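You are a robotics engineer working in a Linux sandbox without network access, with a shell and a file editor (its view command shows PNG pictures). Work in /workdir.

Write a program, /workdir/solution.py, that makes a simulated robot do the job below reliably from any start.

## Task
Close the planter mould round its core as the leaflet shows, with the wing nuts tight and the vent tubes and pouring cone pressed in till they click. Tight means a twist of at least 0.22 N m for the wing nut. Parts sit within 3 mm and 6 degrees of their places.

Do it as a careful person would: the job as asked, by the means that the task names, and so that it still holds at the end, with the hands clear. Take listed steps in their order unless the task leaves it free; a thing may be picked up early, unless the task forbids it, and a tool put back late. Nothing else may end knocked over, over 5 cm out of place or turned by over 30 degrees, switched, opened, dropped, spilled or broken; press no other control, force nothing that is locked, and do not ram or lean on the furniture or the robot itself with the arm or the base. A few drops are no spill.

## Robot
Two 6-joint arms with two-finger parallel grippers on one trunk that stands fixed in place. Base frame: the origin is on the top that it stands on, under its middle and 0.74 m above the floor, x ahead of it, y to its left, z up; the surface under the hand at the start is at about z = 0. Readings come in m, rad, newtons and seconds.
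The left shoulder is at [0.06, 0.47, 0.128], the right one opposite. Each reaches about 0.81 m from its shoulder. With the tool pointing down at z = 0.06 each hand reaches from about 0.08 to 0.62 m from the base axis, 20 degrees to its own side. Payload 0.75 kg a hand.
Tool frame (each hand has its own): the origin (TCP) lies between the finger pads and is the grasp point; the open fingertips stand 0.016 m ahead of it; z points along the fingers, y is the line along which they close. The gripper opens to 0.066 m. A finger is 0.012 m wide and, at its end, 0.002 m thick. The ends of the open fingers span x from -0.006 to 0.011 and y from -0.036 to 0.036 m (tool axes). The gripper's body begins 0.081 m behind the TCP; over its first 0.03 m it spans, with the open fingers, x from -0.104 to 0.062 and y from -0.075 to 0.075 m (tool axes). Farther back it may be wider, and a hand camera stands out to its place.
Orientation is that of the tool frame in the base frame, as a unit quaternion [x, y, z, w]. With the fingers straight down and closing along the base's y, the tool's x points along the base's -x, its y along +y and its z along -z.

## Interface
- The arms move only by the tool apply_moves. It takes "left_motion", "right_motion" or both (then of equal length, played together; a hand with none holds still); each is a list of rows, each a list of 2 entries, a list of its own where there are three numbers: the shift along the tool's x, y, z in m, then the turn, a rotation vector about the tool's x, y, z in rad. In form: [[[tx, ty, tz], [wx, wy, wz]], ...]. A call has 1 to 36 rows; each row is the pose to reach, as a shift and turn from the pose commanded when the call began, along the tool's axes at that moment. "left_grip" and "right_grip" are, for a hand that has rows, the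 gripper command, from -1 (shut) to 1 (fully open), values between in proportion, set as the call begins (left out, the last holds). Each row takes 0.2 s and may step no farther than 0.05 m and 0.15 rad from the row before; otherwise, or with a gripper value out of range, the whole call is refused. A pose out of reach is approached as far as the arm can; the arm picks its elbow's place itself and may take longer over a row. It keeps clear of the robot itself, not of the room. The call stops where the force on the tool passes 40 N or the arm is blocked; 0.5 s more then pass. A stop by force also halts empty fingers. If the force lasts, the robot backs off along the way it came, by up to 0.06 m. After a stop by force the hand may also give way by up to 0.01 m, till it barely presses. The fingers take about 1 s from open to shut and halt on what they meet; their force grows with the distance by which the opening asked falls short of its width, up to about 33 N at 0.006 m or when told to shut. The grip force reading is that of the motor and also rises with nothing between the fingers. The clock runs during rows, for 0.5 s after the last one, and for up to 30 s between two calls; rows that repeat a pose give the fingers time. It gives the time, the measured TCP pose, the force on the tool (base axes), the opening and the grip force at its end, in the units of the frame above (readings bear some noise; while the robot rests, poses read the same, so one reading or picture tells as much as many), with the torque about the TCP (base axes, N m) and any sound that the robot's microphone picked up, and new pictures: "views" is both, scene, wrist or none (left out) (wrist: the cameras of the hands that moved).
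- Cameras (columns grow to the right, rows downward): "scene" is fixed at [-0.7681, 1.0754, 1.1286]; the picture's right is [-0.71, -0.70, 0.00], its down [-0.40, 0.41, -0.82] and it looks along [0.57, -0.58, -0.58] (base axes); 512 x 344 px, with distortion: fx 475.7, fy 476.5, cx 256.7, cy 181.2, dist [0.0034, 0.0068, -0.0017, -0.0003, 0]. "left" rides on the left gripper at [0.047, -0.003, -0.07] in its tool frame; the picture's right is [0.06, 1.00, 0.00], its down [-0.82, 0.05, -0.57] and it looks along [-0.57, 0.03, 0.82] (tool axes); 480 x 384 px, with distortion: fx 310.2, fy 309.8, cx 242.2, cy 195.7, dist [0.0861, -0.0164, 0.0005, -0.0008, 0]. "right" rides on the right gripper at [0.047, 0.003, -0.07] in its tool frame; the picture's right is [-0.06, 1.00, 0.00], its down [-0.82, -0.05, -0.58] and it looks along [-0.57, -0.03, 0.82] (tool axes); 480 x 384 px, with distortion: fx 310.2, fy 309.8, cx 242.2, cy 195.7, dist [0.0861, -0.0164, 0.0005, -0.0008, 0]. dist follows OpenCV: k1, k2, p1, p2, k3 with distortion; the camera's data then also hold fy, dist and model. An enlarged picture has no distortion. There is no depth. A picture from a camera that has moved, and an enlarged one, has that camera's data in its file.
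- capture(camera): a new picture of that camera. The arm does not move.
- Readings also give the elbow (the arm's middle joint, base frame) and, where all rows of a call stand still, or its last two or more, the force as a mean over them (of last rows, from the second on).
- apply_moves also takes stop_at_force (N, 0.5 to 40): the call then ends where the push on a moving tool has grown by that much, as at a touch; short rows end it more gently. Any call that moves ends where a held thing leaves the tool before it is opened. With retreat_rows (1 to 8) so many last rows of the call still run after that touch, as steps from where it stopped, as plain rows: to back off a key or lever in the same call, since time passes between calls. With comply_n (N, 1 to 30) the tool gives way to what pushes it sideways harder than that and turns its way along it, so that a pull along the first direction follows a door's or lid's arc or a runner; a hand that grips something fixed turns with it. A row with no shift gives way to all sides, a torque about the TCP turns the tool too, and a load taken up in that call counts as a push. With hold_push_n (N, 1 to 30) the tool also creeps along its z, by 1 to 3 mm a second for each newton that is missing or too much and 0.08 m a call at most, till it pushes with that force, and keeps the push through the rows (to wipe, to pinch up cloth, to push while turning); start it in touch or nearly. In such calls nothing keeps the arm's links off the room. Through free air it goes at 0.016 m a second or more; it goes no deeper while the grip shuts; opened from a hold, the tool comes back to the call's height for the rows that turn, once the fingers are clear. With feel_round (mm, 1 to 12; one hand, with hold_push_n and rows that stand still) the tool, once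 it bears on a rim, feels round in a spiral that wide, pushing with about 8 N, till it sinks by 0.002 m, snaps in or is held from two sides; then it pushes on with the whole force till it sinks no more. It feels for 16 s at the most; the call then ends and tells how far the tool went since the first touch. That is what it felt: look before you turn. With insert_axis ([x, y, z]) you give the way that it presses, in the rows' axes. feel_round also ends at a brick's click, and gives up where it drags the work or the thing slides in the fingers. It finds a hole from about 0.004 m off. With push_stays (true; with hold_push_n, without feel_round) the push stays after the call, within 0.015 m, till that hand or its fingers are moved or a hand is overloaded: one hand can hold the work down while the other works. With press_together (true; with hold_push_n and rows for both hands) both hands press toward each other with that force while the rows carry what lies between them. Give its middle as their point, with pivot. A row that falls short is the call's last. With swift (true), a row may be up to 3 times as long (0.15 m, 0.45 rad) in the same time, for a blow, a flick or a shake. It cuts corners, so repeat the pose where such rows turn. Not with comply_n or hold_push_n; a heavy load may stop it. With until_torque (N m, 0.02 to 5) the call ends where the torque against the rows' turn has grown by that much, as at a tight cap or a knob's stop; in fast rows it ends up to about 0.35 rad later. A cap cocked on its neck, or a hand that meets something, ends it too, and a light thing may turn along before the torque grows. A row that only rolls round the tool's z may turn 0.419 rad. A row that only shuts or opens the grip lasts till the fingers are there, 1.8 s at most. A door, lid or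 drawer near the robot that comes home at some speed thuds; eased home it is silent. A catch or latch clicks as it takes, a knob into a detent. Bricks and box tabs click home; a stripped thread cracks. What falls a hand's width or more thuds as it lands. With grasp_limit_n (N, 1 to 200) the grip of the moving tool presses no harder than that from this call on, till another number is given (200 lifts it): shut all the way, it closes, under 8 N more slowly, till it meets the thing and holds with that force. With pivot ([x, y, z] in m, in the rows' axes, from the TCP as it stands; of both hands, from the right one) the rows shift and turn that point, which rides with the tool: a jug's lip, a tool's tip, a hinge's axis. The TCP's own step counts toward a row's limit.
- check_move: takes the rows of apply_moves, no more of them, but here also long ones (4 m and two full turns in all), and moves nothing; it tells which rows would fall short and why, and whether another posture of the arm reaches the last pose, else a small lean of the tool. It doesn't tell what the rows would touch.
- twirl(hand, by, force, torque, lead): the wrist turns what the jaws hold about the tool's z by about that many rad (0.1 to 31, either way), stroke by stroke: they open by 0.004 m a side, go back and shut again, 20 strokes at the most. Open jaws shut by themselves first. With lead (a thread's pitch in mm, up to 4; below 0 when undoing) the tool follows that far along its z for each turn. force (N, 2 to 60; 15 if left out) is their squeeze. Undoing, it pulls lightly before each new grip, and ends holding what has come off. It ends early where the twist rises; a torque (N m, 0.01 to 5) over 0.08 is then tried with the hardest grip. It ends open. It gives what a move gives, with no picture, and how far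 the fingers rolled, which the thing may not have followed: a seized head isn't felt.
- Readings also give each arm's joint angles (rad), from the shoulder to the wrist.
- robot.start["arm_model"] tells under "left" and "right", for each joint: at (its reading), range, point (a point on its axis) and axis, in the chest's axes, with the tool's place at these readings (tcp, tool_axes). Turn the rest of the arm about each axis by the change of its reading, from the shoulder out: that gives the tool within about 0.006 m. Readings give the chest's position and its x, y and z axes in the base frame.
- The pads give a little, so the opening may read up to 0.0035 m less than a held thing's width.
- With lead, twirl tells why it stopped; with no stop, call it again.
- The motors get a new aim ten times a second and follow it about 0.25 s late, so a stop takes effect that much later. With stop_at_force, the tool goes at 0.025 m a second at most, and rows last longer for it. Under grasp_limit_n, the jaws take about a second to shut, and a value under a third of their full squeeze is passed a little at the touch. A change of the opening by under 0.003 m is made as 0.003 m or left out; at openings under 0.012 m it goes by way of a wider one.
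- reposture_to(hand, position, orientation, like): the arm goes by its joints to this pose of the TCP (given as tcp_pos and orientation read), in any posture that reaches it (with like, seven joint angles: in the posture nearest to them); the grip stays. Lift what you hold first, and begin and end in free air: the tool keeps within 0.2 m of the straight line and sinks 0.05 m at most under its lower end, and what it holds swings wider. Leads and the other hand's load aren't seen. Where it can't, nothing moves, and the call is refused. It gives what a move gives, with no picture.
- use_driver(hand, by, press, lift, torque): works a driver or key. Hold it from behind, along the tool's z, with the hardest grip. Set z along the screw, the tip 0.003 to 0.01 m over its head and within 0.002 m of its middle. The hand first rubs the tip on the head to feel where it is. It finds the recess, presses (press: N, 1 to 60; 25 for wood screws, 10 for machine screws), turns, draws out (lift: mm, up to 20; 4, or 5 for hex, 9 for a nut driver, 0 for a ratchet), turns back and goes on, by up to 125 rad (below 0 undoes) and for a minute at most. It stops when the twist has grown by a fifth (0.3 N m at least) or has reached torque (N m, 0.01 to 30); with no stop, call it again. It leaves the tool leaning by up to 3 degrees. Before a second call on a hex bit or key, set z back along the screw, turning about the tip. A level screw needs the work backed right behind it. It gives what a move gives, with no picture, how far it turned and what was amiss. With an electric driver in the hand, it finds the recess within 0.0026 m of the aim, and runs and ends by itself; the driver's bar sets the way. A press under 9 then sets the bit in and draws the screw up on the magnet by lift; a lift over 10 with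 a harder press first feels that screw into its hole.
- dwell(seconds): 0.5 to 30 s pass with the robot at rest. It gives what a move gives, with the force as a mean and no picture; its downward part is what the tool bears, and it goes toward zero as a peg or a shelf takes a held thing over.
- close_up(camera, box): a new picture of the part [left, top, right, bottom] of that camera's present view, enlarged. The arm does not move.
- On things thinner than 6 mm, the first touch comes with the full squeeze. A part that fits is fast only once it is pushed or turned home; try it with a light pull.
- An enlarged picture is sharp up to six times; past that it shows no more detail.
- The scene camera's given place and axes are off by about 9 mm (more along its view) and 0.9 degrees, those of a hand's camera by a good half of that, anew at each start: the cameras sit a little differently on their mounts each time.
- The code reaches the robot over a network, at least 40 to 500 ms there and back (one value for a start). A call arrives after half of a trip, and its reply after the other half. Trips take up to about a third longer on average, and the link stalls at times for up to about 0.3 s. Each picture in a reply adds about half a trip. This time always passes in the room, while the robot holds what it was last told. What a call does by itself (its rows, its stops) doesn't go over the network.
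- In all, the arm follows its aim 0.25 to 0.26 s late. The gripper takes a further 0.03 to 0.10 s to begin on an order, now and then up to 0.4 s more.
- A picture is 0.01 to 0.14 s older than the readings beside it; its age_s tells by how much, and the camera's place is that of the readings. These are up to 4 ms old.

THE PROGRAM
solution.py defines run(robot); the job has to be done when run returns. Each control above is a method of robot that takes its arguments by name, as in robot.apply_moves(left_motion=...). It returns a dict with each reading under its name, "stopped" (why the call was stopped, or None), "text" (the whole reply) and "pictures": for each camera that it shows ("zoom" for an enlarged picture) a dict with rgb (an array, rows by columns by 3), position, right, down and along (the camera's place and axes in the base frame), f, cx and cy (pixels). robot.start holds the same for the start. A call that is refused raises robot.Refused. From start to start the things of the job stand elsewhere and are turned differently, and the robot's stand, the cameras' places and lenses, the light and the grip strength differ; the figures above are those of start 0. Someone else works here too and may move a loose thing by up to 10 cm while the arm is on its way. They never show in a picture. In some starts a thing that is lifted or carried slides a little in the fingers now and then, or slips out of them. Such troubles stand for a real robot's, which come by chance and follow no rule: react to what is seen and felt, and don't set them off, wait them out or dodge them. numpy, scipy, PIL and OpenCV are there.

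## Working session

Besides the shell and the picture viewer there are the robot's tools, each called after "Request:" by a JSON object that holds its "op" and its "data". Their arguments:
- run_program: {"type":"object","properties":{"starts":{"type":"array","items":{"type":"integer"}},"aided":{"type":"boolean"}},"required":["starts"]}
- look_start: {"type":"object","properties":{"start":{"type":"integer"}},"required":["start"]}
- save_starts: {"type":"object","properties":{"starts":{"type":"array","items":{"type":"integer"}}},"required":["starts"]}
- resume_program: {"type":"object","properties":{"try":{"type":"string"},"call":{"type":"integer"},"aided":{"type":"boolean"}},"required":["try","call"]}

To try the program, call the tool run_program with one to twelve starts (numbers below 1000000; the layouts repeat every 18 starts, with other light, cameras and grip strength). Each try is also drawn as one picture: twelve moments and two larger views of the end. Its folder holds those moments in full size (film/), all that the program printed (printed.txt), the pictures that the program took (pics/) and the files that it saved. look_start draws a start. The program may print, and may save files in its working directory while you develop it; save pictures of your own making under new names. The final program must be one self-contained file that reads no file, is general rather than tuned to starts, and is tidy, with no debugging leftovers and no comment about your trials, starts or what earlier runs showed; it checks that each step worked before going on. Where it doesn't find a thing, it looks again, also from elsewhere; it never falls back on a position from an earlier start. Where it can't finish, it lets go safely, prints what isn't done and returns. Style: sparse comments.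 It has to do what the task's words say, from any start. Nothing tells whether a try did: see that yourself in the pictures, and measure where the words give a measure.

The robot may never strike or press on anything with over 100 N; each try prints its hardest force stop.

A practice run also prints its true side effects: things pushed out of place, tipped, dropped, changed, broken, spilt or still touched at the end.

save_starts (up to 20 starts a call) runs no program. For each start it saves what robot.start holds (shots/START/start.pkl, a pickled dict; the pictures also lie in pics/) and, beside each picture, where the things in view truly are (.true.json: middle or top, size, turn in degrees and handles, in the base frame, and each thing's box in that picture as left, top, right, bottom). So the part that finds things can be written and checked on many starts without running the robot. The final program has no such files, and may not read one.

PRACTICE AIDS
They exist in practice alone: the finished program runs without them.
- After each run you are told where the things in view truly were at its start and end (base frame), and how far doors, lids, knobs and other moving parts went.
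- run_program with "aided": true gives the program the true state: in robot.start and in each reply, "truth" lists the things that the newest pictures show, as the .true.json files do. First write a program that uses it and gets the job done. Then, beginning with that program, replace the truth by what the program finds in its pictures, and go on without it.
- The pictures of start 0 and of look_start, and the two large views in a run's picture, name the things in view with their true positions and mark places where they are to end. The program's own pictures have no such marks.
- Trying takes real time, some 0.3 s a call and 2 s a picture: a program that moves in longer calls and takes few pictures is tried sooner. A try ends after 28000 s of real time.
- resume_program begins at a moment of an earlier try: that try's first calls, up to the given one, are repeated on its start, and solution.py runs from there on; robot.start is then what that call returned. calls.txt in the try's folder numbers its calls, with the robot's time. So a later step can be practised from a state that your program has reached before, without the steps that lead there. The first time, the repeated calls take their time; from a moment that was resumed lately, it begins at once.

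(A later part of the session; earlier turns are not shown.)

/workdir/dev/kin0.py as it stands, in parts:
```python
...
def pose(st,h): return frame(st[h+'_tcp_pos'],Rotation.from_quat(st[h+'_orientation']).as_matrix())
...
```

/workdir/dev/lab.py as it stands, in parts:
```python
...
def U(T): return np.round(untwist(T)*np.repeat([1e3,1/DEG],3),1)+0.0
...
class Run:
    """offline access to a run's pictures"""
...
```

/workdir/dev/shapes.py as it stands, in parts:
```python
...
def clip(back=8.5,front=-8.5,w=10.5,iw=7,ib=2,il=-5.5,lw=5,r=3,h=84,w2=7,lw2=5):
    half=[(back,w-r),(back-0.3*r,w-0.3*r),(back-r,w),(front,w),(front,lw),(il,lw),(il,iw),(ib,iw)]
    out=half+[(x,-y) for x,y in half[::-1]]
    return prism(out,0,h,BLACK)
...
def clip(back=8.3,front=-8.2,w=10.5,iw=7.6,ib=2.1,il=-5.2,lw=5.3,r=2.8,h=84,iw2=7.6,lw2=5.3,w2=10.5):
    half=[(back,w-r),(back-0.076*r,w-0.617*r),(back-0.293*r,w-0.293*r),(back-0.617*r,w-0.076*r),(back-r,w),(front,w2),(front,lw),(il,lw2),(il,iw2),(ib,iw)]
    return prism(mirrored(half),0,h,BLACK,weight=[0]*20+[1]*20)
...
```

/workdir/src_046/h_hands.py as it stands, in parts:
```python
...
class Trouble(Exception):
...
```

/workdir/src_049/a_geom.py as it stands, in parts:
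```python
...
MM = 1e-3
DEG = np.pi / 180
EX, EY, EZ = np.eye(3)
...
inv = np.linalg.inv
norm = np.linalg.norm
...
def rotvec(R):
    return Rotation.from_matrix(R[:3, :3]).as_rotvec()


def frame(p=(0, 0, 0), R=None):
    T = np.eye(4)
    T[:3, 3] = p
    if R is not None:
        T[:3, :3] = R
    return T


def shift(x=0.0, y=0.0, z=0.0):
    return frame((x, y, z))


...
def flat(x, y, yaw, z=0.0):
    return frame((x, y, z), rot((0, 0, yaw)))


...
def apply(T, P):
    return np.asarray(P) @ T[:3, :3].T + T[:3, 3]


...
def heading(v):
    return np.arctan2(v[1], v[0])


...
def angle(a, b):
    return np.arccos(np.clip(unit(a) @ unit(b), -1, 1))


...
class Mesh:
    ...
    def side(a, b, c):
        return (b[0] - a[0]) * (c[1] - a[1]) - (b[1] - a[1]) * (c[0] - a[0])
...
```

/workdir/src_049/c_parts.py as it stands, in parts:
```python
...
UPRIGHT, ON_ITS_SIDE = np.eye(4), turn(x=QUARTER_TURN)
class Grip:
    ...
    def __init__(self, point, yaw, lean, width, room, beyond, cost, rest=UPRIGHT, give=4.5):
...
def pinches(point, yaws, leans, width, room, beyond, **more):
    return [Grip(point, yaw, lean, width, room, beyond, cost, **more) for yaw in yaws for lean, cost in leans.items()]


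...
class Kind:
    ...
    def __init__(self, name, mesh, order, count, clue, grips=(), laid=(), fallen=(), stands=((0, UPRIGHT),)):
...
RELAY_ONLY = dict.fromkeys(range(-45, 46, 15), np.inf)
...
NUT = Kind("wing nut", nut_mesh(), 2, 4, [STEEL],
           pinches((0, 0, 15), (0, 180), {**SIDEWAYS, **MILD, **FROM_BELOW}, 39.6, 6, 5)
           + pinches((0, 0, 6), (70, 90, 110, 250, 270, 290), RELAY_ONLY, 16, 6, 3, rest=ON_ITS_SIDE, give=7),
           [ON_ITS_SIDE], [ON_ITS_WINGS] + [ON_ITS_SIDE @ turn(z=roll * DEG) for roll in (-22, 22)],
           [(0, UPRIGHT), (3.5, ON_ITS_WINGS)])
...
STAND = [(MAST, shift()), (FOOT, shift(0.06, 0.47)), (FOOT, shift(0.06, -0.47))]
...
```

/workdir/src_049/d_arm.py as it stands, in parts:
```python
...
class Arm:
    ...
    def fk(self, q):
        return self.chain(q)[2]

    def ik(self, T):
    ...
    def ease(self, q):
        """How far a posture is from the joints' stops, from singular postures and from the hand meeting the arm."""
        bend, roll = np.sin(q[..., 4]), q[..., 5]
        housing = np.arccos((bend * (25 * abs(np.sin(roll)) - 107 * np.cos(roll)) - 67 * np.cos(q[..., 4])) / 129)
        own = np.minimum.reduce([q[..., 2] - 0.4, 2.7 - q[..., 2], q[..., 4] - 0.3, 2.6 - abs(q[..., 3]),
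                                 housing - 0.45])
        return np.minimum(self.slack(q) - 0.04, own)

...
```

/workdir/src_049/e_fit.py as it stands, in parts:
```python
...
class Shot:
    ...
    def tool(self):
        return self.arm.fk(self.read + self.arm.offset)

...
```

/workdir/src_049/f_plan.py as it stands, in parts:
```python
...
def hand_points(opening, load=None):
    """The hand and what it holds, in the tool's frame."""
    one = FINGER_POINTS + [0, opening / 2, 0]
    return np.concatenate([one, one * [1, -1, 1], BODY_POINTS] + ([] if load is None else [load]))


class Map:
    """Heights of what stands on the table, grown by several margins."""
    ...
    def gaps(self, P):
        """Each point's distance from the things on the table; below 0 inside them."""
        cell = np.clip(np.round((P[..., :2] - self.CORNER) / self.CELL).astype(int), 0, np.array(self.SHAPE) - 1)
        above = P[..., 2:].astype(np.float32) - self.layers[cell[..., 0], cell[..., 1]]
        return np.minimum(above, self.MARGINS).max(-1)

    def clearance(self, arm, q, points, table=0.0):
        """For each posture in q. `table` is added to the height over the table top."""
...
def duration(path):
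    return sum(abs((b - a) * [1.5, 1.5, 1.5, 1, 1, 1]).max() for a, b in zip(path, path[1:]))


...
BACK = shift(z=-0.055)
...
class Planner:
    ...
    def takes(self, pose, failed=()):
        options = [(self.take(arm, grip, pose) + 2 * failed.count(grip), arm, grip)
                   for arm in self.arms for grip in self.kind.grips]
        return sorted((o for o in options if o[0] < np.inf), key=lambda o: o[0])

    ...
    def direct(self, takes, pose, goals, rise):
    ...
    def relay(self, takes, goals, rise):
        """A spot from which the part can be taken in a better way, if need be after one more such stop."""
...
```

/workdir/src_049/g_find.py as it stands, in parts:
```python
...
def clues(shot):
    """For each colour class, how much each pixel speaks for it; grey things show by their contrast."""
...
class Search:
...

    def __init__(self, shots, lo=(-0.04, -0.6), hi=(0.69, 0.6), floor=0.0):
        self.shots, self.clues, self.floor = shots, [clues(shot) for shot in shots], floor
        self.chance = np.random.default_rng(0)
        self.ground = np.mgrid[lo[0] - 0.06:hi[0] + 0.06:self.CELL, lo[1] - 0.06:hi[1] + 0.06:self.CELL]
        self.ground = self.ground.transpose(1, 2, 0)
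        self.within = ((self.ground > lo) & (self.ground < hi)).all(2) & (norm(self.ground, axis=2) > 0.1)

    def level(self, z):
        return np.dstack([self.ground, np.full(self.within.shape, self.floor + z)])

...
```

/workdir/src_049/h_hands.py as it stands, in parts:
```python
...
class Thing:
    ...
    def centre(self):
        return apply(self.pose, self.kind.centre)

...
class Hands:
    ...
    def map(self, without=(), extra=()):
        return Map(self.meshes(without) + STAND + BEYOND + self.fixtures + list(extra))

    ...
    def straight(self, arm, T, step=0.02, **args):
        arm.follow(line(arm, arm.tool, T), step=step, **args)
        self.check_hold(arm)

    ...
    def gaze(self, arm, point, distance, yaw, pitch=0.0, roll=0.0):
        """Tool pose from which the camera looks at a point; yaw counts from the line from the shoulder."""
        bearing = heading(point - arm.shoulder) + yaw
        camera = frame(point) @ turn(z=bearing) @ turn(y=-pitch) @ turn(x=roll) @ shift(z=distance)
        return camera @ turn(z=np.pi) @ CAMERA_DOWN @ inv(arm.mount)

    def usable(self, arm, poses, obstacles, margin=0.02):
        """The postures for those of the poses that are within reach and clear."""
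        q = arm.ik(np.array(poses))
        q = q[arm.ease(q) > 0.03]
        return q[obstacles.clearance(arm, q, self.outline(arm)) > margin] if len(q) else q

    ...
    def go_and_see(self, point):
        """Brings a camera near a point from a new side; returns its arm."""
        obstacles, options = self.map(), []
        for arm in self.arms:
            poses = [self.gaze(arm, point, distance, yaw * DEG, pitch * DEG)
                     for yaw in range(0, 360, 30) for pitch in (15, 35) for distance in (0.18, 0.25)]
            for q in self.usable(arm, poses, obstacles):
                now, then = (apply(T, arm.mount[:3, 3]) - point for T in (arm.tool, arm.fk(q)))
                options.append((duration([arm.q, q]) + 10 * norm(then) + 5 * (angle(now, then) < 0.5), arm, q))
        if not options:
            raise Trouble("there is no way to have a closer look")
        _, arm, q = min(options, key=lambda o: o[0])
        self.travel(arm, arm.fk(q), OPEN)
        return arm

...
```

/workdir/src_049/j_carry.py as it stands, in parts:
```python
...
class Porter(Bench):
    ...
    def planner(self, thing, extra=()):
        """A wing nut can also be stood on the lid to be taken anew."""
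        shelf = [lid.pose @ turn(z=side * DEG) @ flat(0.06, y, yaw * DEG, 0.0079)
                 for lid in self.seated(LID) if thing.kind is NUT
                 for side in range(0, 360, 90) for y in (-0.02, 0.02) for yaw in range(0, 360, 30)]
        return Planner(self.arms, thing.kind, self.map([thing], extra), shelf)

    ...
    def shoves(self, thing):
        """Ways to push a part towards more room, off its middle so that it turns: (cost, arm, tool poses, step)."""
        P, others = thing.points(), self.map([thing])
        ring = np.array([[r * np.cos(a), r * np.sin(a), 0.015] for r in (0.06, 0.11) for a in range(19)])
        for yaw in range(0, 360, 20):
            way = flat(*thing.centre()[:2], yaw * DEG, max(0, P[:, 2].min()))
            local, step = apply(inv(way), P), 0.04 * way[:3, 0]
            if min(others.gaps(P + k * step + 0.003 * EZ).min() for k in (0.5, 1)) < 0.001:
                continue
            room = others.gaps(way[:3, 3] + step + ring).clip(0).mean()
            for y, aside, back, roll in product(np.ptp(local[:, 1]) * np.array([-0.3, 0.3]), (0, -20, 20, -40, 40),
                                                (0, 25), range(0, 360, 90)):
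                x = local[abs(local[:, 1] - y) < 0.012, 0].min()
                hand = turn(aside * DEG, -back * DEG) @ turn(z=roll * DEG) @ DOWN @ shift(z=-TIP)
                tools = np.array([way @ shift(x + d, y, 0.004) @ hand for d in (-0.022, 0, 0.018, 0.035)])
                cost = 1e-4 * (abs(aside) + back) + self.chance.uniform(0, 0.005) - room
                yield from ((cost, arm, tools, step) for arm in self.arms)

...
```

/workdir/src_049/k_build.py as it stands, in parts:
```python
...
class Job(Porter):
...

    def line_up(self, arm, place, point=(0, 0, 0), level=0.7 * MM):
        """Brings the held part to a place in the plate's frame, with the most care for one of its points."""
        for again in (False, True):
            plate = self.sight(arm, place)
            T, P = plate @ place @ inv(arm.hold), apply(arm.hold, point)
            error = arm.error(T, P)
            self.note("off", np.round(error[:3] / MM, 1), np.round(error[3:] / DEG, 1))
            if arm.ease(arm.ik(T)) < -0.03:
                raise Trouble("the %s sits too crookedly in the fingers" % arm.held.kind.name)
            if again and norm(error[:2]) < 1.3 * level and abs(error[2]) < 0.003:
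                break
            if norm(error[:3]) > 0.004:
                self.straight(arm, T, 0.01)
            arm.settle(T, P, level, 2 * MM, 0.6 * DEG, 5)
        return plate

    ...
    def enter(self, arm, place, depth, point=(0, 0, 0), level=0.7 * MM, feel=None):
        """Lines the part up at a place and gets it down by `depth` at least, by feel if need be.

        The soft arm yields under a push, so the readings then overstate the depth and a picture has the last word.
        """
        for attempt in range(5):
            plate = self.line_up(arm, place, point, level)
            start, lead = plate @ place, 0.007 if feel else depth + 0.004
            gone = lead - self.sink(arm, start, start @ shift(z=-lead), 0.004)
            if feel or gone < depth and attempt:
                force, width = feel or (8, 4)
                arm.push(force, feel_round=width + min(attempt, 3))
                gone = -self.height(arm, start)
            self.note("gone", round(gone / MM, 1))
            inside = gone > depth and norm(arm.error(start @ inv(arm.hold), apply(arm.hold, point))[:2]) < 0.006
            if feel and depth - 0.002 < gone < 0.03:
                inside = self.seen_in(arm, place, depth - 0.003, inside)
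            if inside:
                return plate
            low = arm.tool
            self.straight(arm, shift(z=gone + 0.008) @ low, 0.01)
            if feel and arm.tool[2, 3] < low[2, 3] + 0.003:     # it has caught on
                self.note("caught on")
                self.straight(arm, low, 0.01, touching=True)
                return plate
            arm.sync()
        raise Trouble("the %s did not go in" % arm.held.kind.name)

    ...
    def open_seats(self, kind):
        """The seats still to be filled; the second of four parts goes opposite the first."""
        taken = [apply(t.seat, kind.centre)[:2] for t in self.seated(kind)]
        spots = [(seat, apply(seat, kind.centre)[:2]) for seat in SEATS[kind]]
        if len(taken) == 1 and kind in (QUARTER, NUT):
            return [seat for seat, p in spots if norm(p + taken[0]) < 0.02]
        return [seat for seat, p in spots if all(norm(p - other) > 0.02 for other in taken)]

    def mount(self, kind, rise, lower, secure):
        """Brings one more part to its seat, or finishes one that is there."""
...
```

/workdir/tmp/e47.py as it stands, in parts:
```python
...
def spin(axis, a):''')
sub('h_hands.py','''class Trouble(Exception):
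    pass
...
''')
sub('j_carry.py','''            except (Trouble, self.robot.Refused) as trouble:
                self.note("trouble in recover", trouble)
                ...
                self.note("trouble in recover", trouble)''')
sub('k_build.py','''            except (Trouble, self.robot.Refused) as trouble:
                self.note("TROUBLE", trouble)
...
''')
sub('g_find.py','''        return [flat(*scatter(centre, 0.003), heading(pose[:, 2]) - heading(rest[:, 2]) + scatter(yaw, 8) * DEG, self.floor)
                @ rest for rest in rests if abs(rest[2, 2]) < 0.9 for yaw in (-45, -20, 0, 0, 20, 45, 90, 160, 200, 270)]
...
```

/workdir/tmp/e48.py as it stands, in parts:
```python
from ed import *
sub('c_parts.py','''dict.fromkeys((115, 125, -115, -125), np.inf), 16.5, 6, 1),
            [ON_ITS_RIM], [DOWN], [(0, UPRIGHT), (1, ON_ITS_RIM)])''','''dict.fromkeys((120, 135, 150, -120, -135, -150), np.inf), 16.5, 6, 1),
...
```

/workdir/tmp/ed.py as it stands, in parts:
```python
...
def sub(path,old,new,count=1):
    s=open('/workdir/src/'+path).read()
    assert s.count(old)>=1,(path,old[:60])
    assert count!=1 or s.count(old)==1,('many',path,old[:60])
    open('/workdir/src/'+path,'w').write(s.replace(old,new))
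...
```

```bash
cd /workdir && cat src/d_arm.py; cat dev/lab.py; cat tmp/ed.py; cat dev/sum.sh
```

```text
# ---------------------------------------------------------------- arms

UPPER, FORE, HAND = np.array([0.05955, 0, 0.3]), 0.3, 0.1997
NUDGE = 0.011       # a joint takes no notice of a much smaller change of its command
SUBSETS = [np.nonzero([k >> j & 1 for j in range(6)])[0] for k in range(1, 64)]
JOINTS = [0, 1, 3, 4, 5, 6]


class Trouble(Exception):
    """A step did not work out."""


def spin(axis, a):
    R = np.zeros(np.shape(a) + (3, 3))
    i, j = (axis + 1) % 3, (axis + 2) % 3
    R[..., axis, axis] = 1
    R[..., i, i] = R[..., j, j] = np.cos(a)
    R[..., j, i], R[..., i, j] = np.sin(a), -np.sin(a)
    return R


def frames(p, R):
    T = np.zeros(R.shape[:-2] + (4, 4))
    T[..., :3, :3], T[..., :3, 3], T[..., 3, 3] = R, p, 1
    return T


def camera_frame(pic):
    u, _, vt = np.linalg.svd(np.c_[pic["right"], pic["down"], pic["along"]])
    return frame(pic["position"], u @ vt)


class Arm:
    """One arm. Joint angles q are the true ones: the readings plus the calibrated offsets."""

    def __init__(self, robot, side, sounds):
        self.robot, self.side, self.sounds = robot, side, sounds
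        model = robot.start["arm_model"][side]
        self.shoulder = np.add(model["point"][1], robot.start["chest position"])
        self.limits = np.array(model["range"])[JOINTS]
        self.sense = np.sign(model["axis"][0][2]) ** np.array([1, 0, 0, 1, 0, 1])
        self.offset, self.sag, self.way = np.zeros((3, 6))
        self.read(robot.start)
        self.forget()
        self.nominal = inv(self.tool) @ camera_frame(robot.start["pictures"][side])
        self.mount = self.nominal
        self.gain = table_gain(robot.start["pictures"][side]["rgb"])
        self.held = self.grip = self.taken = self.grasp = self.hold = None

    def chain(self, q):
        """Elbow, wrist and tool pose."""
        base = spin(2, q[..., 0])
        fore = base @ spin(1, q[..., 1] + q[..., 2] - np.pi / 2)
        R = fore @ spin(0, q[..., 3]) @ spin(1, q[..., 4] + np.pi / 2) @ spin(2, q[..., 5])
        elbow = self.shoulder + base @ spin(1, q[..., 1]) @ UPPER
        wrist = elbow + FORE * fore[..., 0]
        return elbow, wrist, frames(wrist + HAND * R[..., 2], R)

    def fk(self, q):
        return self.chain(q)[2]

    def ik(self, T):
        w = T[..., :3, 3] - HAND * T[..., :3, 2] - self.shoulder
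        yaw, rise = np.arctan2(w[..., 1], w[..., 0]), np.arctan2(w[..., 2], norm(w[..., :2], axis=-1))
        d, a = norm(w, axis=-1), norm(UPPER)
        upper = np.pi / 2 - rise - np.arccos(np.clip((a * a + d * d - FORE ** 2) / (2 * a * d), -1, 1))
        upper -= np.arctan2(UPPER[0], UPPER[2])
        pitch = np.arccos(np.clip((FORE ** 2 + d * d - a * a) / (2 * FORE * d), -1, 1)) - rise
        M = np.swapaxes(spin(2, yaw) @ spin(1, pitch), -1, -2) @ T[..., :3, :3]
        return np.stack([yaw, upper, pitch + np.pi / 2 - upper, np.arctan2(M[..., 1, 2], -M[..., 2, 2]),
                         np.arccos(np.clip(M[..., 0, 2], -1, 1)), np.arctan2(M[..., 0, 1], -M[..., 0, 0])], -1)

    def slack(self, q):
        read = q - self.offset
        return np.minimum(read - self.limits[:, 0], self.limits[:, 1] - read).min(-1)

    def ease(self, q):
        """How far a posture is from the joints' stops, from singular postures and from the hand meeting the arm."""
        bend, roll = np.sin(q[..., 4]), q[..., 5]
        housing = np.arccos((bend * (25 * abs(np.sin(roll)) - 107 * np.cos(roll)) - 67 * np.cos(q[..., 4])) / 129)
        own = np.minimum.reduce([q[..., 2] - 0.4, 2.7 - q[..., 2], q[..., 4] - 0.3, 2.6 - abs(q[..., 3]),
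                                 housing - 0.45])
        return np.minimum(self.slack(q) - 0.04, own)

    def read(self, reply):
        position, orientation, self.gap, self.torque = (
            reply[self.side + name] for name in ("_tcp_pos", "_orientation", "_finger_gap", "_torque"))
        self.q = self.ik(frame(position, Rotation.from_quat(orientation).as_matrix())) + self.offset
        self.tool, self.reply = self.fk(self.q), reply

    def call(self, name, **args):
        try:
            reply = getattr(self.robot, name)(**args)
        except self.robot.Refused as refusal:
            self.forget()
            raise Trouble("the robot refused a call (%s)" % refusal) from refusal
        self.sounds += re.findall(r"\w+", str(reply.get("heard", "")))
        if name != "close_up":
            self.read(reply)
        return reply

    def play(self, rows, opening=None, **args):
        """False if the robot stopped early."""
        if opening is not None:
            args[self.side + "_grip"] = float(np.clip(2 * opening / OPEN - 1, -1, 1))
        reply = self.call("apply_moves", **{self.side + "_motion": rows}, **args)
        if reply["stopped"] or "out of reach" in reply["text"] or abs(self.command + self.offset - self.q).max() > 0.2:
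            self.forget()
            return False
        return True

    def rows(self, commands, step):
        """Rows through the joint commands, for as far as one call goes, and the commands that are left."""
        origin, rows, last = inv(self.fk(self.command)), [], np.zeros(6)
        commands = list(commands)
        while commands and len(rows) < 32 and norm(last[3:]) < 2.4:
            share = 1.0
            for _ in range(12):
                q = self.command + share * (commands[0] - self.command)
                row = untwist(origin @ self.fk(q))
                excess = max(norm(row[:3] - last[:3]) / step, norm(row[3:] - last[3:]) / min(0.14, 12 * step))
                if excess <= 1:
                    break
                share /= np.ceil(excess)
            if share == 1.0:
                commands.pop(0)
            rows.append([row[:3].tolist(), row[3:].tolist()])
            self.command, last = q, row
        return rows, commands

    def send(self, commands, step=0.045, **args):
        while len(commands):
            rows, commands = self.rows(commands, step)
            if not self.play(rows, **args):
                return False
        return True

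    def set_fingers(self, opening):
        self.send([self.command] * 2, opening=opening)

    def roll(self, by, step=0.41, wait=0, nudge=(0, 0, 0), **args):
        """Turns the last joint, after waiting for the fingers and shifting the tool by a nudge in base axes."""
        origin, n = self.fk(self.command), int(abs(by) / step) + 1
        offset = (origin[:3, :3].T @ nudge).tolist()
        self.command = self.ik(shift(*nudge) @ origin) + [0, 0, 0, 0, 0, by]
        return self.play([[offset, [0, 0, by * max(k, 0) / n]] for k in range(1 - wait, n + 1)], **args)

    def push(self, force, rows=2, **args):
        """Presses straight down and eases off again, or the soft arm would spring forward once the fingers open."""
        down = (self.tool[:3, :3].T @ -EZ).tolist()
        self.play([[[0, 0, 0], [0, 0, 0]]] * rows, hold_push_n=force, insert_axis=down, **args)
        self.forget()
        self.sync()

    def aim(self, q, way):
        """The command at which the joints, moving the given way, come to rest at q despite weight and friction."""
        q = q + max(0, 0.39 - q[2]) * np.array([0, -0.5, 1, 0, -0.5, 0])     # a straight elbow could flip over
        upper = UPPER[0] * np.cos(q[1]) + UPPER[2] * np.sin(q[1])
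        pitch = q[1] + q[2] - np.pi / 2
        fore = FORE * np.cos(pitch)
        hand = HAND * (np.cos(pitch) * np.cos(q[4]) - np.sin(pitch) * np.sin(q[4]) * np.cos(q[3]))
        shoulder, elbow = upper + 0.64 * fore + 0.21 * hand, fore + 0.37 * hand
        friction = np.array([4.8, 2.6 + 29.6 * abs(shoulder), 7.2 + 8 * elbow, 3.7, 3.1, 6])
        weight = np.array([0, -52.3 * shoulder, -35.5 * elbow, 9 * np.sin(q[3]) * np.sin(q[4]), -20 * hand, 0])
        return q - self.offset + self.sag + 1e-3 * (weight + way * friction)

    def forget(self):
        """For after the robot has changed the commanded pose by itself."""
        self.way = np.zeros(6)
        self.command, self.lost = self.aim(self.q, self.way), True

    def sync(self):
        """Makes the commanded pose known again, by asking for the posture that the arm is in."""
        if self.lost:
            T = self.fk(self.command)
            try:
                self.call("reposture_to", hand=self.side, position=T[:3, 3].tolist(),
                          orientation=Rotation.from_matrix(T[:3, :3]).as_quat().tolist(),
                          like=np.insert(self.sense * self.command, 2, 0).tolist())
                self.lost = False
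            except Trouble:
                pass

    def learn(self, moved, gain):
        miss = moved * (self.command - self.aim(self.q, self.way))
        if self.lost:
            self.command = self.command - np.clip(miss, -0.02, 0.02)
        else:
            self.sag = self.sag + gain * np.clip(miss, -0.015, 0.015)

    def follow(self, path, touching=False, **args):
        """Goes through joint angles, leading each joint by its friction."""
        commands, at, command, run = [], self.q, self.command, np.zeros(6)
        for q in path:
            moves = abs(q - at) > 0.004
            way = np.where(moves, np.sign(q - at), self.way)
            if not commands:
                commands.append(command + 0.8 * (self.aim(at, way) - self.aim(at, self.way)))
            run = np.where(way == self.way, run, 0) + moves * abs(q - at)
            at, command, self.way = np.where(moves, q, at), np.where(moves, self.aim(q, way), command), way
            commands.append(command)
        done = self.send(commands, **args)
        if done and not touching:
            self.learn(run > NUDGE, 0.25)
        return done

    def jacobian(self, point):
        q = self.q + 1e-5 * np.eye(6)
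        return np.array([np.r_[apply(T, point) - apply(self.tool, point), rotvec(T @ inv(self.tool))]
                         for T in self.fk(q)]).T / 1e-5

    def error(self, T, point=(0, 0, 0)):
        """The shift of a point of the tool and the turn that are missing to pose T, in base axes."""
        return np.r_[apply(T, point) - apply(self.tool, point), rotvec(T @ inv(self.tool))]

    def settle(self, T, point=(0, 0, 0), level=0.5 * MM, height=1.5 * MM, tilt=0.8 * DEG, tries=10):
        """Each move of a joint ends a little off by chance, so only the joints that matter are moved again."""
        weight = 1 / np.array([level, level, height, tilt, tilt, tilt])
        for _ in range(tries):
            e = weight * self.error(T, point)
            if max(norm(e[:2]), abs(e[2]), norm(e[3:])) < 1:
                return True
            J = weight[:, None] * self.jacobian(point)
            plans = []
            for joints in SUBSETS:
                d = np.linalg.lstsq(J[:, joints], e, rcond=None)[0]
                plans.append((norm(e - J[:, joints] @ d) ** 2 + (0.0018 * norm(J[:, joints])) ** 2, joints, d))
            _, joints, d = min(plans, key=lambda plan: plan[0])
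            change = np.zeros(6)
            change[joints] = d
            moved = change != 0
            self.way = np.where(moved, np.sign(change), self.way)
            command = np.where(moved, self.aim(self.q + change, self.way), self.command)
            short = moved & ((command - self.command) * self.way < NUDGE)
            back = np.where(short, np.minimum(command * self.way, self.command * self.way) - NUDGE, 0) * self.way
            back = np.where(short, back, self.command)
            if self.send([back, back, command] if short.any() else [command]):
                self.learn(moved, 0.4)
        return False
"""dev harness: checkpoints, logging, truth seeds"""
from eng import *
import copyreg, time, traceback, os
KINDS={k.name:k for k in list(globals().values()) if isinstance(k,Kind)}
def _kind(n): return KINDS[n]
copyreg.pickle(Kind,lambda k:(_kind,(k.name,)))
def _view(u8,d):
    v=View.__new__(View); v.__dict__.update(d); v.rgb=u8.astype(np.float32); return v
copyreg.pickle(View,lambda v:(_view,(v.rgb.astype(np.float16),{k:x for k,x in v.__dict__.items() if k!='rgb'})))
def say(*a):
    with open('o.txt','a') as f: print(' '.join(' '.join(str(x).split()) if isinstance(x,np.ndarray) else str(x) for x in a),file=f)
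def U(T): return np.round(untwist(T)*np.repeat([1e3,1/DEG],3),1)+0.0
import eng; eng.U=U
class Rob:
    def __init__(s,robot,n=0,start=None):
        s.r=robot; s.n=n; s.Refused=robot.Refused; s.start=start or robot.start; s.log=[]; s.truth={}; s.truths=[]; s.time=0; s.wall=0
    def __getattr__(s,name):
        if name.startswith('__'): raise AttributeError(name)
        def f(**k):
            t=time.time(); out=getattr(s.r,name)(**k); s.n+=1; s.wall+=time.time()-t
            s.time=out.get('time_s',s.time)
            if 'truth' in out:
                s.truth=out['truth']
                if name=='close_up': s.truths.append(s.truth)
            s.log.append((s.n,name,k,dict({a:b for a,b in out.items() if a!='pictures' and (a!='truth' or name=='close_up')},cams={c:{a:b for a,b in p.items() if a!='rgb'} for c,p in out.get('pictures',{}).items()})))
            known=('time_s','left_','right_','chest ')
            extra=[l for l in out['text'].split('\n') if l and not l.startswith(known) and 'of its own' not in l and 'joints allow' not in l and not l.startswith('truth')]
            if extra or out['stopped']: name=='capture' or say('   [%d %s]'%(s.n,name),out['stopped'] or '',' | '.join(extra)[:400])
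            return out
        return f
    def __reduce__(s): return (dict,(dict(n=s.n,start=s.start),))
def checkpoint(job,name):
    os.makedirs('/workdir/ck',exist_ok=True)
    pickle.dump(job,open('/workdir/ck/%s.pkl'%name,'wb'))
    say('== checkpoint',name,os.path.basename(os.getcwd()),'call',job.robot.n,'t=%.0f'%job.robot.time)
def restore(robot,name):
    job=pickle.load(open('/workdir/ck/%s.pkl'%name,'rb'))
    job.robot=Rob(robot,**job.robot)
    for a in job.arms: a.robot=job.robot
    return job
def snap(job,tag,shots,*fits):
    ims=[draw(s.view,[e for f in fits for e in f.edges if e.view is s.view]) for s in shots]
    cv2.imwrite('d_%04d_%s.jpg'%(job.robot.n,tag.replace(' ','')),np.hstack(ims))
def rel(a,b,c): O=frame(c); return U(inv(a@O)@b@O)
def note(self,what,*a):
    sp=lambda f:'%.2f/%d'%(f.support,f.seen)
    if what=='cal': pass
    elif what=='first': say('  first',a[0].name,'%.2f %.2f'%(a[1].vote,a[1].quality),U(a[1].pose))
    elif what=='calibrated': say('  misfit %.1f %.1f'%(np.median(a[0].misfit),a[0].misfit.max()),U(self.plate.pose))
    elif what=='found':
        if a[1]: say('  found',a[0].name,'|'.join('%.2f (%.2f,%.2f)'%(f.support,*f.centre[:2]) for f in a[1][:a[0].count+1]))
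    elif what=='stock': cv2.imwrite('top.png',top(self,a[0]))
    elif what=='step':
        n=sum(t.done for t in self.things); say('== step',n,a[0].name,'call',self.robot.n,'t=%.0f'%self.robot.time); pickle.dump(self,open('ck_%d.pkl'%n if not os.path.exists('ck_%d.pkl'%n) else 'ck_%d_%d.pkl'%(n,self.robot.n),'wb'))
    elif what=='mould':
        fit,shot=a; say('  mould',sp(fit),U(inv(self.plate.pose)@fit.pose)); snap(self,'m',[shot],fit,*[f for f in getattr(note,'held',[]) if f.edges[0].view is shot.view])
    elif what=='held':
        arm,firm,slid,shot=a; t=shot.tool(); say('  held',sp(firm),U(inv(t)@firm.pose@inv(arm.grasp)),sp(slid),U(inv(t)@slid.pose@inv(arm.grasp))); note.held=[slid if slid.support>firm.support+.1 else firm]
    elif what=='examine':
        thing,fits,shot,plate=a; ref=plate@thing.seat if thing.seat is not None else thing.pose
        say('  examine',*[x for f in fits for x in (sp(f),rel(ref,f.pose,thing.kind.centre*[1,1,0]))]); snap(self,'x',[shot],fits[0])
    elif what=='locate':
        thing,fits,best,shot=a; say('  locate',[sp(f) for f in fits],U(inv(frame(thing.centre()))@best.pose@inv(thing.pose)@frame(thing.centre()))); snap(self,'l',[shot],best)
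    elif what=='go':
        if a[2]<0.008: say('  go',a[0],np.round(a[1],2),'gap %.0f'%(a[2]*1e3),a[3])
    else: say(' ',what,*a)
def top(job,shots):
    G=np.mgrid[.72:-.08:-.001,.66:-.66:-.001].transpose(1,2,0); P=np.dstack([G,np.full(G.shape[:2],.01)]); best=np.full(G.shape[:2],9.); im=np.zeros(G.shape[:2]+(3,),np.float32)
    for sh in shots:
        uv=sh.pixels(P).astype(np.float32); free=cv2.remap(np.float32(1-silhouette(sh,[])),uv,None,cv2.INTER_NEAREST)
        d=np.where(free>0,norm(P[...,:2]-sh.camera()[:2,3],axis=2),9); m=d<best; best[m]=d[m]; im[m]=cv2.remap(sh.view.rgb,uv,None,cv2.INTER_LINEAR)[m]
    im=(np.clip(im*1.4,0,1)*255).astype(np.uint8)[:,:,::-1].copy()
    for t in job.things:
        for p in t.points()[t.points()[:,2]<.02][::2]: cv2.circle(im,(int((.66-p[1])*1e3),int((.72-p[0])*1e3)),1,(0,255,0),-1)
    return im
def resume(robot,path):
    job=pickle.load(open('/workdir/runs/'+path,'rb')); job.robot=Rob(robot,**job.robot)
    for a in job.arms: a.robot=job.robot
    return job
Hands.note=note
def truth_pose(t):
    x,y,z=t['centre']; yaw=t['yaw']*DEG; n=t['name']
    if n=='mould plate': return PLATE,flat(x,y,yaw)
    if n=='mould core': return CORE,flat(x,y,0)
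    if n=='mould quarter': return QUARTER,flat(x,y,yaw)@shift(-.061)
    if n=='flange clip': return CLIP,flat(x,y,yaw,.005)
    if n=='mould lid': return LID,flat(x,y,yaw)
    if n=='wing nut': return NUT,flat(x,y,yaw,.009)@turn(x=np.pi/2)@shift(z=-.0115)
    if n=='vent tube': return TUBE,flat(x,y,yaw+np.pi/2,.0065)@turn(x=np.pi/2)@shift(z=-.0245)
    if n=='pouring cone': return CONE,flat(x,y,0)
def watchdog(cpu=2500,wall=4500):
    import threading
    t0=time.time(); c0=time.process_time()
    def watch():
        while True:
            threading.Event().wait(5)
            if time.process_time()-c0>cpu or time.time()-t0>wall: say('WATCHDOG'); os._exit(1)
    threading.Thread(target=watch,daemon=True).start()
def guarded(f):
    def run(robot):
        box=[]; t=time.time(); watchdog(); pickle.dump(robot.start,open('start.pkl','wb'))
        try: f(robot,box)
        except Exception: say(traceback.format_exc())
        if box:
            r=box[0].robot; pickle.dump(r.log,open('log.pkl','wb'))
            say('calls',r.n,'sim %.0f'%r.time,'wall %.0f'%(time.time()-t),'in calls %.0f'%r.wall,'cpu %.0f'%time.process_time())
    return run

def truths(job,name):
    return [(t['centre'],t['yaw'],t['tilt']) for t in job.robot.truth if name in t['name']]

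import json
class Replay:
    """gives back a run's replies in order, whatever is asked"""
    class Refused(Exception): pass
    def __init__(s,folder):
        s.folder=folder; s.log=pickle.load(open(folder+'/log.pkl','rb')); s.start=pickle.load(open(folder+'/start.pkl','rb')); s.k=0
        s.files=sorted((f for f in glob.glob(folder+'/pics/*.png') if '/000_' not in f),key=lambda f:int(os.path.basename(f).split('_')[0]))
    def __getattr__(s,name):
        def f(**k):
            n,nm,args,out=s.log[s.k]; s.k+=1; assert nm==name,(n,nm,name)
            out=dict(out,pictures={})
            for cam in out['cams']: out['pictures'][cam]=dict(out['cams'][cam],rgb=cv2.imread(s.files.pop(0))[:,:,::-1].copy())
            return out
        return f
def all_truths(lists):
    out={}
    for L in lists:
        for t in L: out[t['name'],round(t['centre'][0],2),round(t['centre'][1],2)]=t
    return list(out.values())
class Run:
    """offline access to a run's pictures"""
    def __init__(s,name,ck=None):
        s.folder='/workdir/runs/'+name.strip('/'); s.log=pickle.load(open(s.folder+'/log.pkl','rb'))
        s.by={n:(nm,a,o) for n,nm,a,o in s.log}
        fs=sorted((f for f in glob.glob(s.folder+'/pics/*.png') if '/000_' not in f),key=lambda f:int(os.path.basename(f).split('_')[0]))
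        s.pics=dict(zip([n for n,nm,a,o in s.log for c in o['cams']],fs))
        s.load(ck)
    def load(s,ck=None):
        s.job=pickle.load(open(s.folder+'/ck_%d.pkl'%ck if ck is not None else sorted(glob.glob(s.folder+'/ck_*.pkl'))[0],'rb')); return s.job
    def shot(s,n):
        nm,a,o=s.by[n]; arm=[x for x in s.job.arms if x.side==a['camera']][0]
        for k in range(n,0,-1):
            if k in s.by and arm.side+'_tcp_pos' in s.by[k][2]: arm.read(s.by[k][2]); break
        return Shot(arm,dict(o['cams']['zoom'],rgb=cv2.imread(s.pics[n])[:,:,::-1].copy()))
    def truth(s,n,name=''):
        return [t for t in s.by[n][2].get('truth',[]) if name in t['name']]
class Abort(BaseException): pass
_note=note
def capped(self,what,*a):
    _note(self,what,*a)
    if what=='TROUBLE':
        capped.n+=1; say('    truth',[(t['name'][-7:],t['centre'],t['tilt']) for t in self.robot.truth if t['tilt'] not in (0,90)][:4])
        if capped.n>capped.most or self.robot.time>capped.time: raise RuntimeError('dev cap')
capped.n=0; capped.most=9; capped.time=2500
Hands.note=capped
Arm.force=property(lambda a:np.array(a.reply[a.side+'_ft_force']))
Arm.squeeze=property(lambda a:a.reply[a.side+'_gripper_force'])
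import re
def sub(path,old,new,count=1):
    s=open('/workdir/src/'+path).read()
    assert s.count(old)>=1,(path,old[:60])
    assert count!=1 or s.count(old)==1,('many',path,old[:60])
    open('/workdir/src/'+path,'w').write(s.replace(old,new))
def between(path,a,b,new):
    """replaces from the start of a up to the start of b (or the end)"""
    s=open('/workdir/src/'+path).read()
    assert s.count(a)==1,(path,a,s.count(a))
    i=s.index(a); j=s.index(b,i+1) if b else len(s)
    open('/workdir/src/'+path,'w').write(s[:i]+new+s[j:])
#!/bin/bash
# sum.sh RUN : short account of a batch
for d in /workdir/runs/$1_*; do echo "#### $(basename $d)"; grep -E "^==|TROUBLE|GAVE|^LEFT|^calls|Trace|Error|left the tool|pop|caught|thud|crack|out of reach|trouble" $d/o.txt | awk '/^==/{printf "%s%s:%s ", (nl?"":""), $3, substr($NF,3); nl=1; next} {if(nl)print ""; nl=0; print substr($0,1,110)}' | uniq -c | sed 's/^ *1 //'; done
```

```bash
cd /workdir/tmp && cat > e50.py <<'EOF'
from ed import *
sub('k_build.py','''    def line_up(self, arm, place''','''    def too_crooked(self, arm, T):
        """Whether the part has tipped in the fingers so far that the hand cannot bring it down from pose T."""
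        q = arm.ik(np.array([T, shift(z=-0.01) @ T]))
        tipped = norm(rotvec(inv(arm.taken) @ arm.hold)) > 8 * DEG
        return arm.ease(q[0]) < -0.03 or tipped and self.map().clearance(arm, q, hand_points(arm.gap)).min() < 0

    def line_up(self, arm, place''')
sub('k_build.py','''            if arm.ease(arm.ik(T)) < -0.03:
                raise Trouble("the %s sits''','''            if self.too_crooked(arm, T):
                raise Trouble("the %s sits''')
sub('k_build.py','''        The soft arm yields under a push, so the readings then overstate the depth and a picture has the last word.
        """
        for attempt in range(5):
            plate = self.line_up(arm, place, point, level)
            start, lead = plate @ place, 0.007 if feel else depth + 0.004
''','''        The soft arm yields under a push, so the readings then overstate the depth and a picture has the last word.
        Later attempts aim nearer and farther, since that is what a picture tells worst.
        """
        for attempt, nearer in enumerate((0, 0, 1.5, -1.5, 3)):
            aim = place @ frame(np.cross(inv(arm.hold)[:3, 1], EZ) * (nearer * MM if feel else 0))
            plate = self.line_up(arm, aim, point, level)
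            start, lead = plate @ aim, 0.007 if feel else depth + 0.004
''')
sub('k_build.py','''            self.straight(arm, shift(z=gone + 0.008) @ low, 0.01)
            if feel and arm.tool[2, 3] < low[2, 3] + 0.003:     # it has caught on
''','''            self.straight(arm, shift(z=max(gone, 0) + 0.008) @ low, 0.01)
            if feel and gone > 0.002 and arm.tool[2, 3] < low[2, 3] + 0.003:    # it has caught on
''')
sub('c_parts.py','''           + pinches((0, 0, 6), (70, 90, 110, 250, 270, 290), RELAY_ONLY, 16, 6, 3, rest=ON_ITS_SIDE, give=7),
''','''           + sum((pinches((0, 0, 6), (70, 90, 110, 250, 270, 290), RELAY_ONLY, 16, 6, 3, rest=rest, give=7)
                  for rest in (ON_ITS_SIDE, UPRIGHT)), []),
''')
sub('h_hands.py','''        for arm in self.arms:
            poses = [self.gaze(arm, point, distance, yaw * DEG, pitch * DEG)
                     for yaw in range(0, 360, 30) for pitch in (15, 35) for distance in (0.18, 0.25)]
            for q in self.usable(arm, poses, obstacles):
                now, then = (apply(T, arm.mount[:3, 3]) - point for T in (arm.tool, arm.fk(q)))
                options.append((duration([arm.q, q]) + 10 * norm(then) + 5 * (angle(now, then) < 0.5), arm, q))
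''','''        for arm, (pitch, poor) in product(self.arms, ((15, 0), (35, 0), (50, 10))):
            poses = [self.gaze(arm, point, distance, yaw * DEG, pitch * DEG)
                     for yaw in range(0, 360, 30) for distance in (0.18, 0.25, 0.32)[:3 if poor else 2]]
            for q in self.usable(arm, poses, obstacles):
                now, then = (apply(T, arm.mount[:3, 3]) - point for T in (arm.tool, arm.fk(q)))
                options.append((duration([arm.q, q]) + 10 * norm(then) + 5 * (angle(now, then) < 0.5) + poor, arm, q))
''')
sub('j_carry.py','''            room = others.gaps(way[:3, 3] + step + ring).clip(0).mean()
''','''            room = others.gaps(way[:3, 3] + step + ring).clip(0).mean()
            room -= 0.5 * max(0.5, min(norm((way[:3, 3] + step - arm.shoulder)[:2]) for arm in self.arms))
''')
sub('j_carry.py','''Ways to push a part towards more room, off its middle so that it turns: (cost, arm, tool poses, step).''',
 '''Ways to push a part to more room in reach, off its middle so that it turns: (cost, arm, poses, step).''')
sub('g_find.py','''    def __init__(self, shots, lo=(-0.04, -0.6), hi=(0.69, 0.6), floor=0.0):
        self.shots, self.clues, self.floor = shots, [clues(shot) for shot in shots], floor
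''','''    def __init__(self, shots, lo=(-0.04, -0.6), hi=(0.69, 0.6), floor=0.0):
        self.shots, self.clues, self.floor = shots, [clues(shot) for shot in shots], floor
''')
sub('g_find.py','''        self.within = ((self.ground > lo) & (self.ground < hi)).all(2) & (norm(self.ground, axis=2) > 0.1)
''','''        self.within = ((self.ground > lo) & (self.ground < hi)).all(2) & (norm(self.ground, axis=2) > 0.1)
        self.within &= (self.ground[..., 0] > -0.04) & (Map(STAND).gaps(self.level(-floor)) > 0.003)
''')
EOF
python e50.py && cd .. && ls dev/ && ls runs/046_start*/ | head -50; cat runs/049_start74/printed.txt | head -30
```

```text
__pycache__
a_tmp.py
base.py
build.py
dbg.py
eng.py
ex.py
fit_base.py
fit_finger.py
fit_lid.py
fit_parts.py
fit_plate.py
fit_plate2.py
flakes.py
full.py
kin0.py
lab.py
last.sh
leaf.py
mont.py
p_relax.py
part.py
servo0.py
servo1.py
servo2.py
servo3.py
servo4.py
servo5.py
servo6.py
servo7.py
servo8.py
servo9.py
shapes.py
show7.py
show8.py
sum.sh
t1.py
t_45.py
t_above.py
t_bias.py
t_blk.py
t_body.py
t_body2.py
t_c40.py
t_calls.py
t_chk.py
t_chk2.py
t_chk3.py
t_collect.py
t_cone2.py
t_cover.py
t_end.py
t_enter.py
t_fall.py
t_find.py
t_fing.py
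t_fing2.py
t_fing3.py
t_flip.py
t_foot.py
t_mo.py
t_moved.py
t_near.py
t_pl.py
t_plan.py
t_q.py
t_rep.py
t_scene.py
t_seat.py
t_seq.py
t_show.py
t_side.py
t_slip.py
t_stiff.py
t_take.py
test_cal.py
runs/046_start55/:
calls.txt
ck_0.pkl
ck_0_75.pkl
ck_1.pkl
ck_10.pkl
ck_11.pkl
ck_11_439.pkl
ck_12.pkl
ck_13.pkl
ck_14.pkl
ck_15.pkl
ck_16.pkl
ck_17.pkl
ck_18.pkl
ck_2.pkl
ck_3.pkl
ck_4.pkl
ck_5.pkl
ck_6.pkl
ck_7.pkl
ck_8.pkl
ck_9.pkl
d_0069_l.jpg
d_0084_l.jpg
d_0097_l.jpg
d_0105_m.jpg
d_0112_m.jpg
d_0117_m.jpg
d_0117_x.jpg
d_0122_l.jpg
d_0128_m.jpg
d_0131_m.jpg
d_0135_m.jpg
d_0137_m.jpg
d_0141_m.jpg
d_0145_m.jpg
d_0145_x.jpg
d_0147_l.jpg
d_0154_m.jpg
d_0159_m.jpg
d_0163_m.jpg
d_0165_m.jpg
d_0171_m.jpg
d_0180_m.jpg
d_0180_x.jpg
d_0183_l.jpg
d_0190_m.jpg
d_0197_m.jpg
d_0206_m.jpg
Setback with the wing nut: a wing nut went missing.
Setback with the wing nut: a wing nut went missing.
Setback with the wing nut: a wing nut lies where it cannot be taken.
Setback with the wing nut: a wing nut went missing.
Setback with the vent tube: the vent tube did not go in.
Setback with the vent tube: the vent tube did not go in.
The mould is closed.
```

```bash
cd /workdir/dev && cat > t_50.py <<'EOF'
from lab import *
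import time
R=Run('046_start57',11); job=R.job
print([(t.kind.name,np.round(t.centre(),2).tolist()) for t in job.things if t.seat is None])
nut=[t for t in job.things if t.kind is NUT and t.seat is None][0]
job.things=[t for t in job.things if t.seat is not None or t is nut or t is job.plate]
goals=job.plate.pose@np.array(job.open_seats(NUT))
for xy in ((0.606,-0.218),(0.646,-0.206),(0.56,0.0),(0.3,-0.3)):
    arm=job.arms[1]; b=heading(np.r_[xy,0]-arm.shoulder)
    for dy in (0,30,60,90):
        nut.pose=flat(*xy,b+dy*DEG); t=time.time()
        p=job.planner(nut); takes=p.takes(nut.pose)
        d=takes and p.direct(takes,nut.pose,goals,0.03)
        r=takes and p.relay(takes,goals,0.03)
        print(xy,dy,len(takes),[(round(c,1),a.side[0],round(g.width*1e3),g.cost) for c,a,g in takes[:2]],d and round(d[0],1),r and (round(r[0],1),round(r[2].width*1e3),U(r[3])),'%.1fs'%(time.time()-t))
    n={}
    for pitch,ds in ((15,(.18,.25)),(35,(.18,.25)),(50,(.18,.25,.32))):
        n[pitch]=sum(len(job.usable(a,[job.gaze(a,np.r_[xy,0.01],d,y*DEG,pitch*DEG) for y in range(0,360,30) for d in ds],job.map())) for a in job.arms)
    print('  views',n)
    hand,everything,others=hand_points(0),job.map(),job.map([nut])
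    for c,arm,tools,step in sorted(job.shoves(nut),key=lambda o:o[0]):
        q=arm.ik(np.r_[tools,tools@BACK])
        if arm.ease(q).min()>0.05 and min(everything.clearance(arm,q[:1],hand,0.02).min(),others.clearance(arm,q,hand,0.02).min())>0.003:
            print('  shove',arm.side,np.round(step,3),round(c,3)); break
    else: print('  no shove')
EOF
timeout 500 python t_50.py
```

```text
[('plate', [0.28, 0.02, 0.06]), ('vent block', [0.41, -0.26, 0.01]), ('clip block', [0.33, 0.39, 0.01]), ('vent tube', [0.31, -0.26, 0.01]), ('vent tube', [0.33, -0.35, 0.01]), ('vent tube', [0.35, -0.43, 0.01]), ('vent tube', [0.46, -0.19, 0.01]), ('pouring cone', [0.2, -0.48, 0.03]), ('wing nut', [0.2, -0.39, 0.01]), ('wing nut', [0.33, -0.15, 0.01]), ('wing nut', [0.5, -0.1, 0.01])]
(0.606, -0.218) 0 0 [] [] [] 0.1s
(0.606, -0.218) 30 0 [] [] [] 0.1s
(0.606, -0.218) 60 0 [] [] [] 0.1s
(0.606, -0.218) 90 0 [] [] [] 0.1s
  views {15: 0, 35: 3, 50: 10}
  no shove
(0.646, -0.206) 0 0 [] [] [] 0.1s
(0.646, -0.206) 30 0 [] [] [] 0.1s
(0.646, -0.206) 60 0 [] [] [] 0.1s
(0.646, -0.206) 90 0 [] [] [] 0.1s
  views {15: 0, 35: 0, 50: 7}
  no shove
(0.56, 0.0) 0 0 [] [] [] 0.1s
(0.56, 0.0) 30 0 [] [] [] 0.1s
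(0.56, 0.0) 60 0 [] [] [] 0.1s
(0.56, 0.0) 90 0 [] [] [] 0.1s
  views {15: 0, 35: 0, 50: 14}
  no shove
(0.3, -0.3) 0 36 [(np.float64(0.0), 'r', 40, 0), (np.float64(0.0), 'r', 40, 0)] 1.3 (np.float64(3.2), 40, array([120., 140.,   0.,   0.,   0.,   0.])) 1.1s
(0.3, -0.3) 30 44 [(np.float64(0.0), 'r', 40, 0), (np.float64(0.0), 'r', 40, 0)] 1.3 (np.float64(3.2), 40, array([120., 140.,   0.,   0.,   0.,   0.])) 1.1s
(0.3, -0.3) 60 46 [(np.float64(0.0), 'r', 40, 0), (np.float64(0.0), 'r', 40, 0)] 1.3 (np.float64(3.3), 40, array([120.,  70.,   0.,   0.,   0., -90.])) 1.1s
(0.3, -0.3) 90 41 [(np.float64(0.0), 'r', 40, 0), (np.float64(0.0), 'r', 16, inf)] 1.4 (np.float64(3.2), 40, array([120., -70.,   0.,   0.,   0., -30.])) 1.1s
  views {15: 22, 35: 22, 50: 31}
  shove right [-0.04  0.    0.  ] 0.224
```

```bash
cd /workdir && grep -h -E "^  gone|^==|TROUBLE" runs/04[0-6]_*/o.txt | awk '/^==/{if(k)print k,n; k=$4; n=0; next} /gone/{n++}' | sort | uniq -c
```

```text
     52 clip 0
     90 clip 1
      7 clip 2
      8 clip 5
     19 core 0
     24 core 1
     14 lid 0
     20 lid 1
      4 lid 2
     17 pouring 0
     19 pouring 1
     94 quarter 0
     95 quarter 1
      1 quarter 2
     38 vent 0
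     78 vent 1
      5 vent 2
      4 vent 3
      2 vent 4
      2 vent 5
     63 wing 0
     95 wing 1
      1 wing 2
```

```bash
cd /workdir && ls -d runs/*_start10 runs/*_start28 runs/*_start46 runs/*_start64 2>/dev/null; for d in runs/*_start10 runs/*_start28; do ls $d/ck_*.pkl 2>/dev/null | tr '\n' ' '; echo; done; ls runs/046_*/ -d
```

```text
runs/039_start10
runs/041_start10
runs/044_start28

runs/041_start10/ck_0.pkl runs/041_start10/ck_1.pkl runs/041_start10/ck_2.pkl runs/041_start10/ck_3.pkl runs/041_start10/ck_4.pkl runs/041_start10/ck_5.pkl runs/041_start10/ck_6.pkl 
runs/044_start28/ck_0.pkl runs/044_start28/ck_1.pkl runs/044_start28/ck_10.pkl runs/044_start28/ck_11.pkl runs/044_start28/ck_12.pkl runs/044_start28/ck_13.pkl runs/044_start28/ck_14.pkl runs/044_start28/ck_15.pkl runs/044_start28/ck_15_621.pkl runs/044_start28/ck_15_661.pkl runs/044_start28/ck_16.pkl runs/044_start28/ck_17.pkl runs/044_start28/ck_18.pkl runs/044_start28/ck_2.pkl runs/044_start28/ck_3.pkl runs/044_start28/ck_4.pkl runs/044_start28/ck_5.pkl runs/044_start28/ck_6.pkl runs/044_start28/ck_7.pkl runs/044_start28/ck_8.pkl runs/044_start28/ck_9.pkl 
runs/046_start55/
runs/046_start56/
runs/046_start57/
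runs/046_start58/
runs/046_start59/
runs/046_start61/
runs/046_start62/
runs/046_start63/
runs/046_start65/
runs/046_start68/
runs/046_start69/
runs/046_start70/
```

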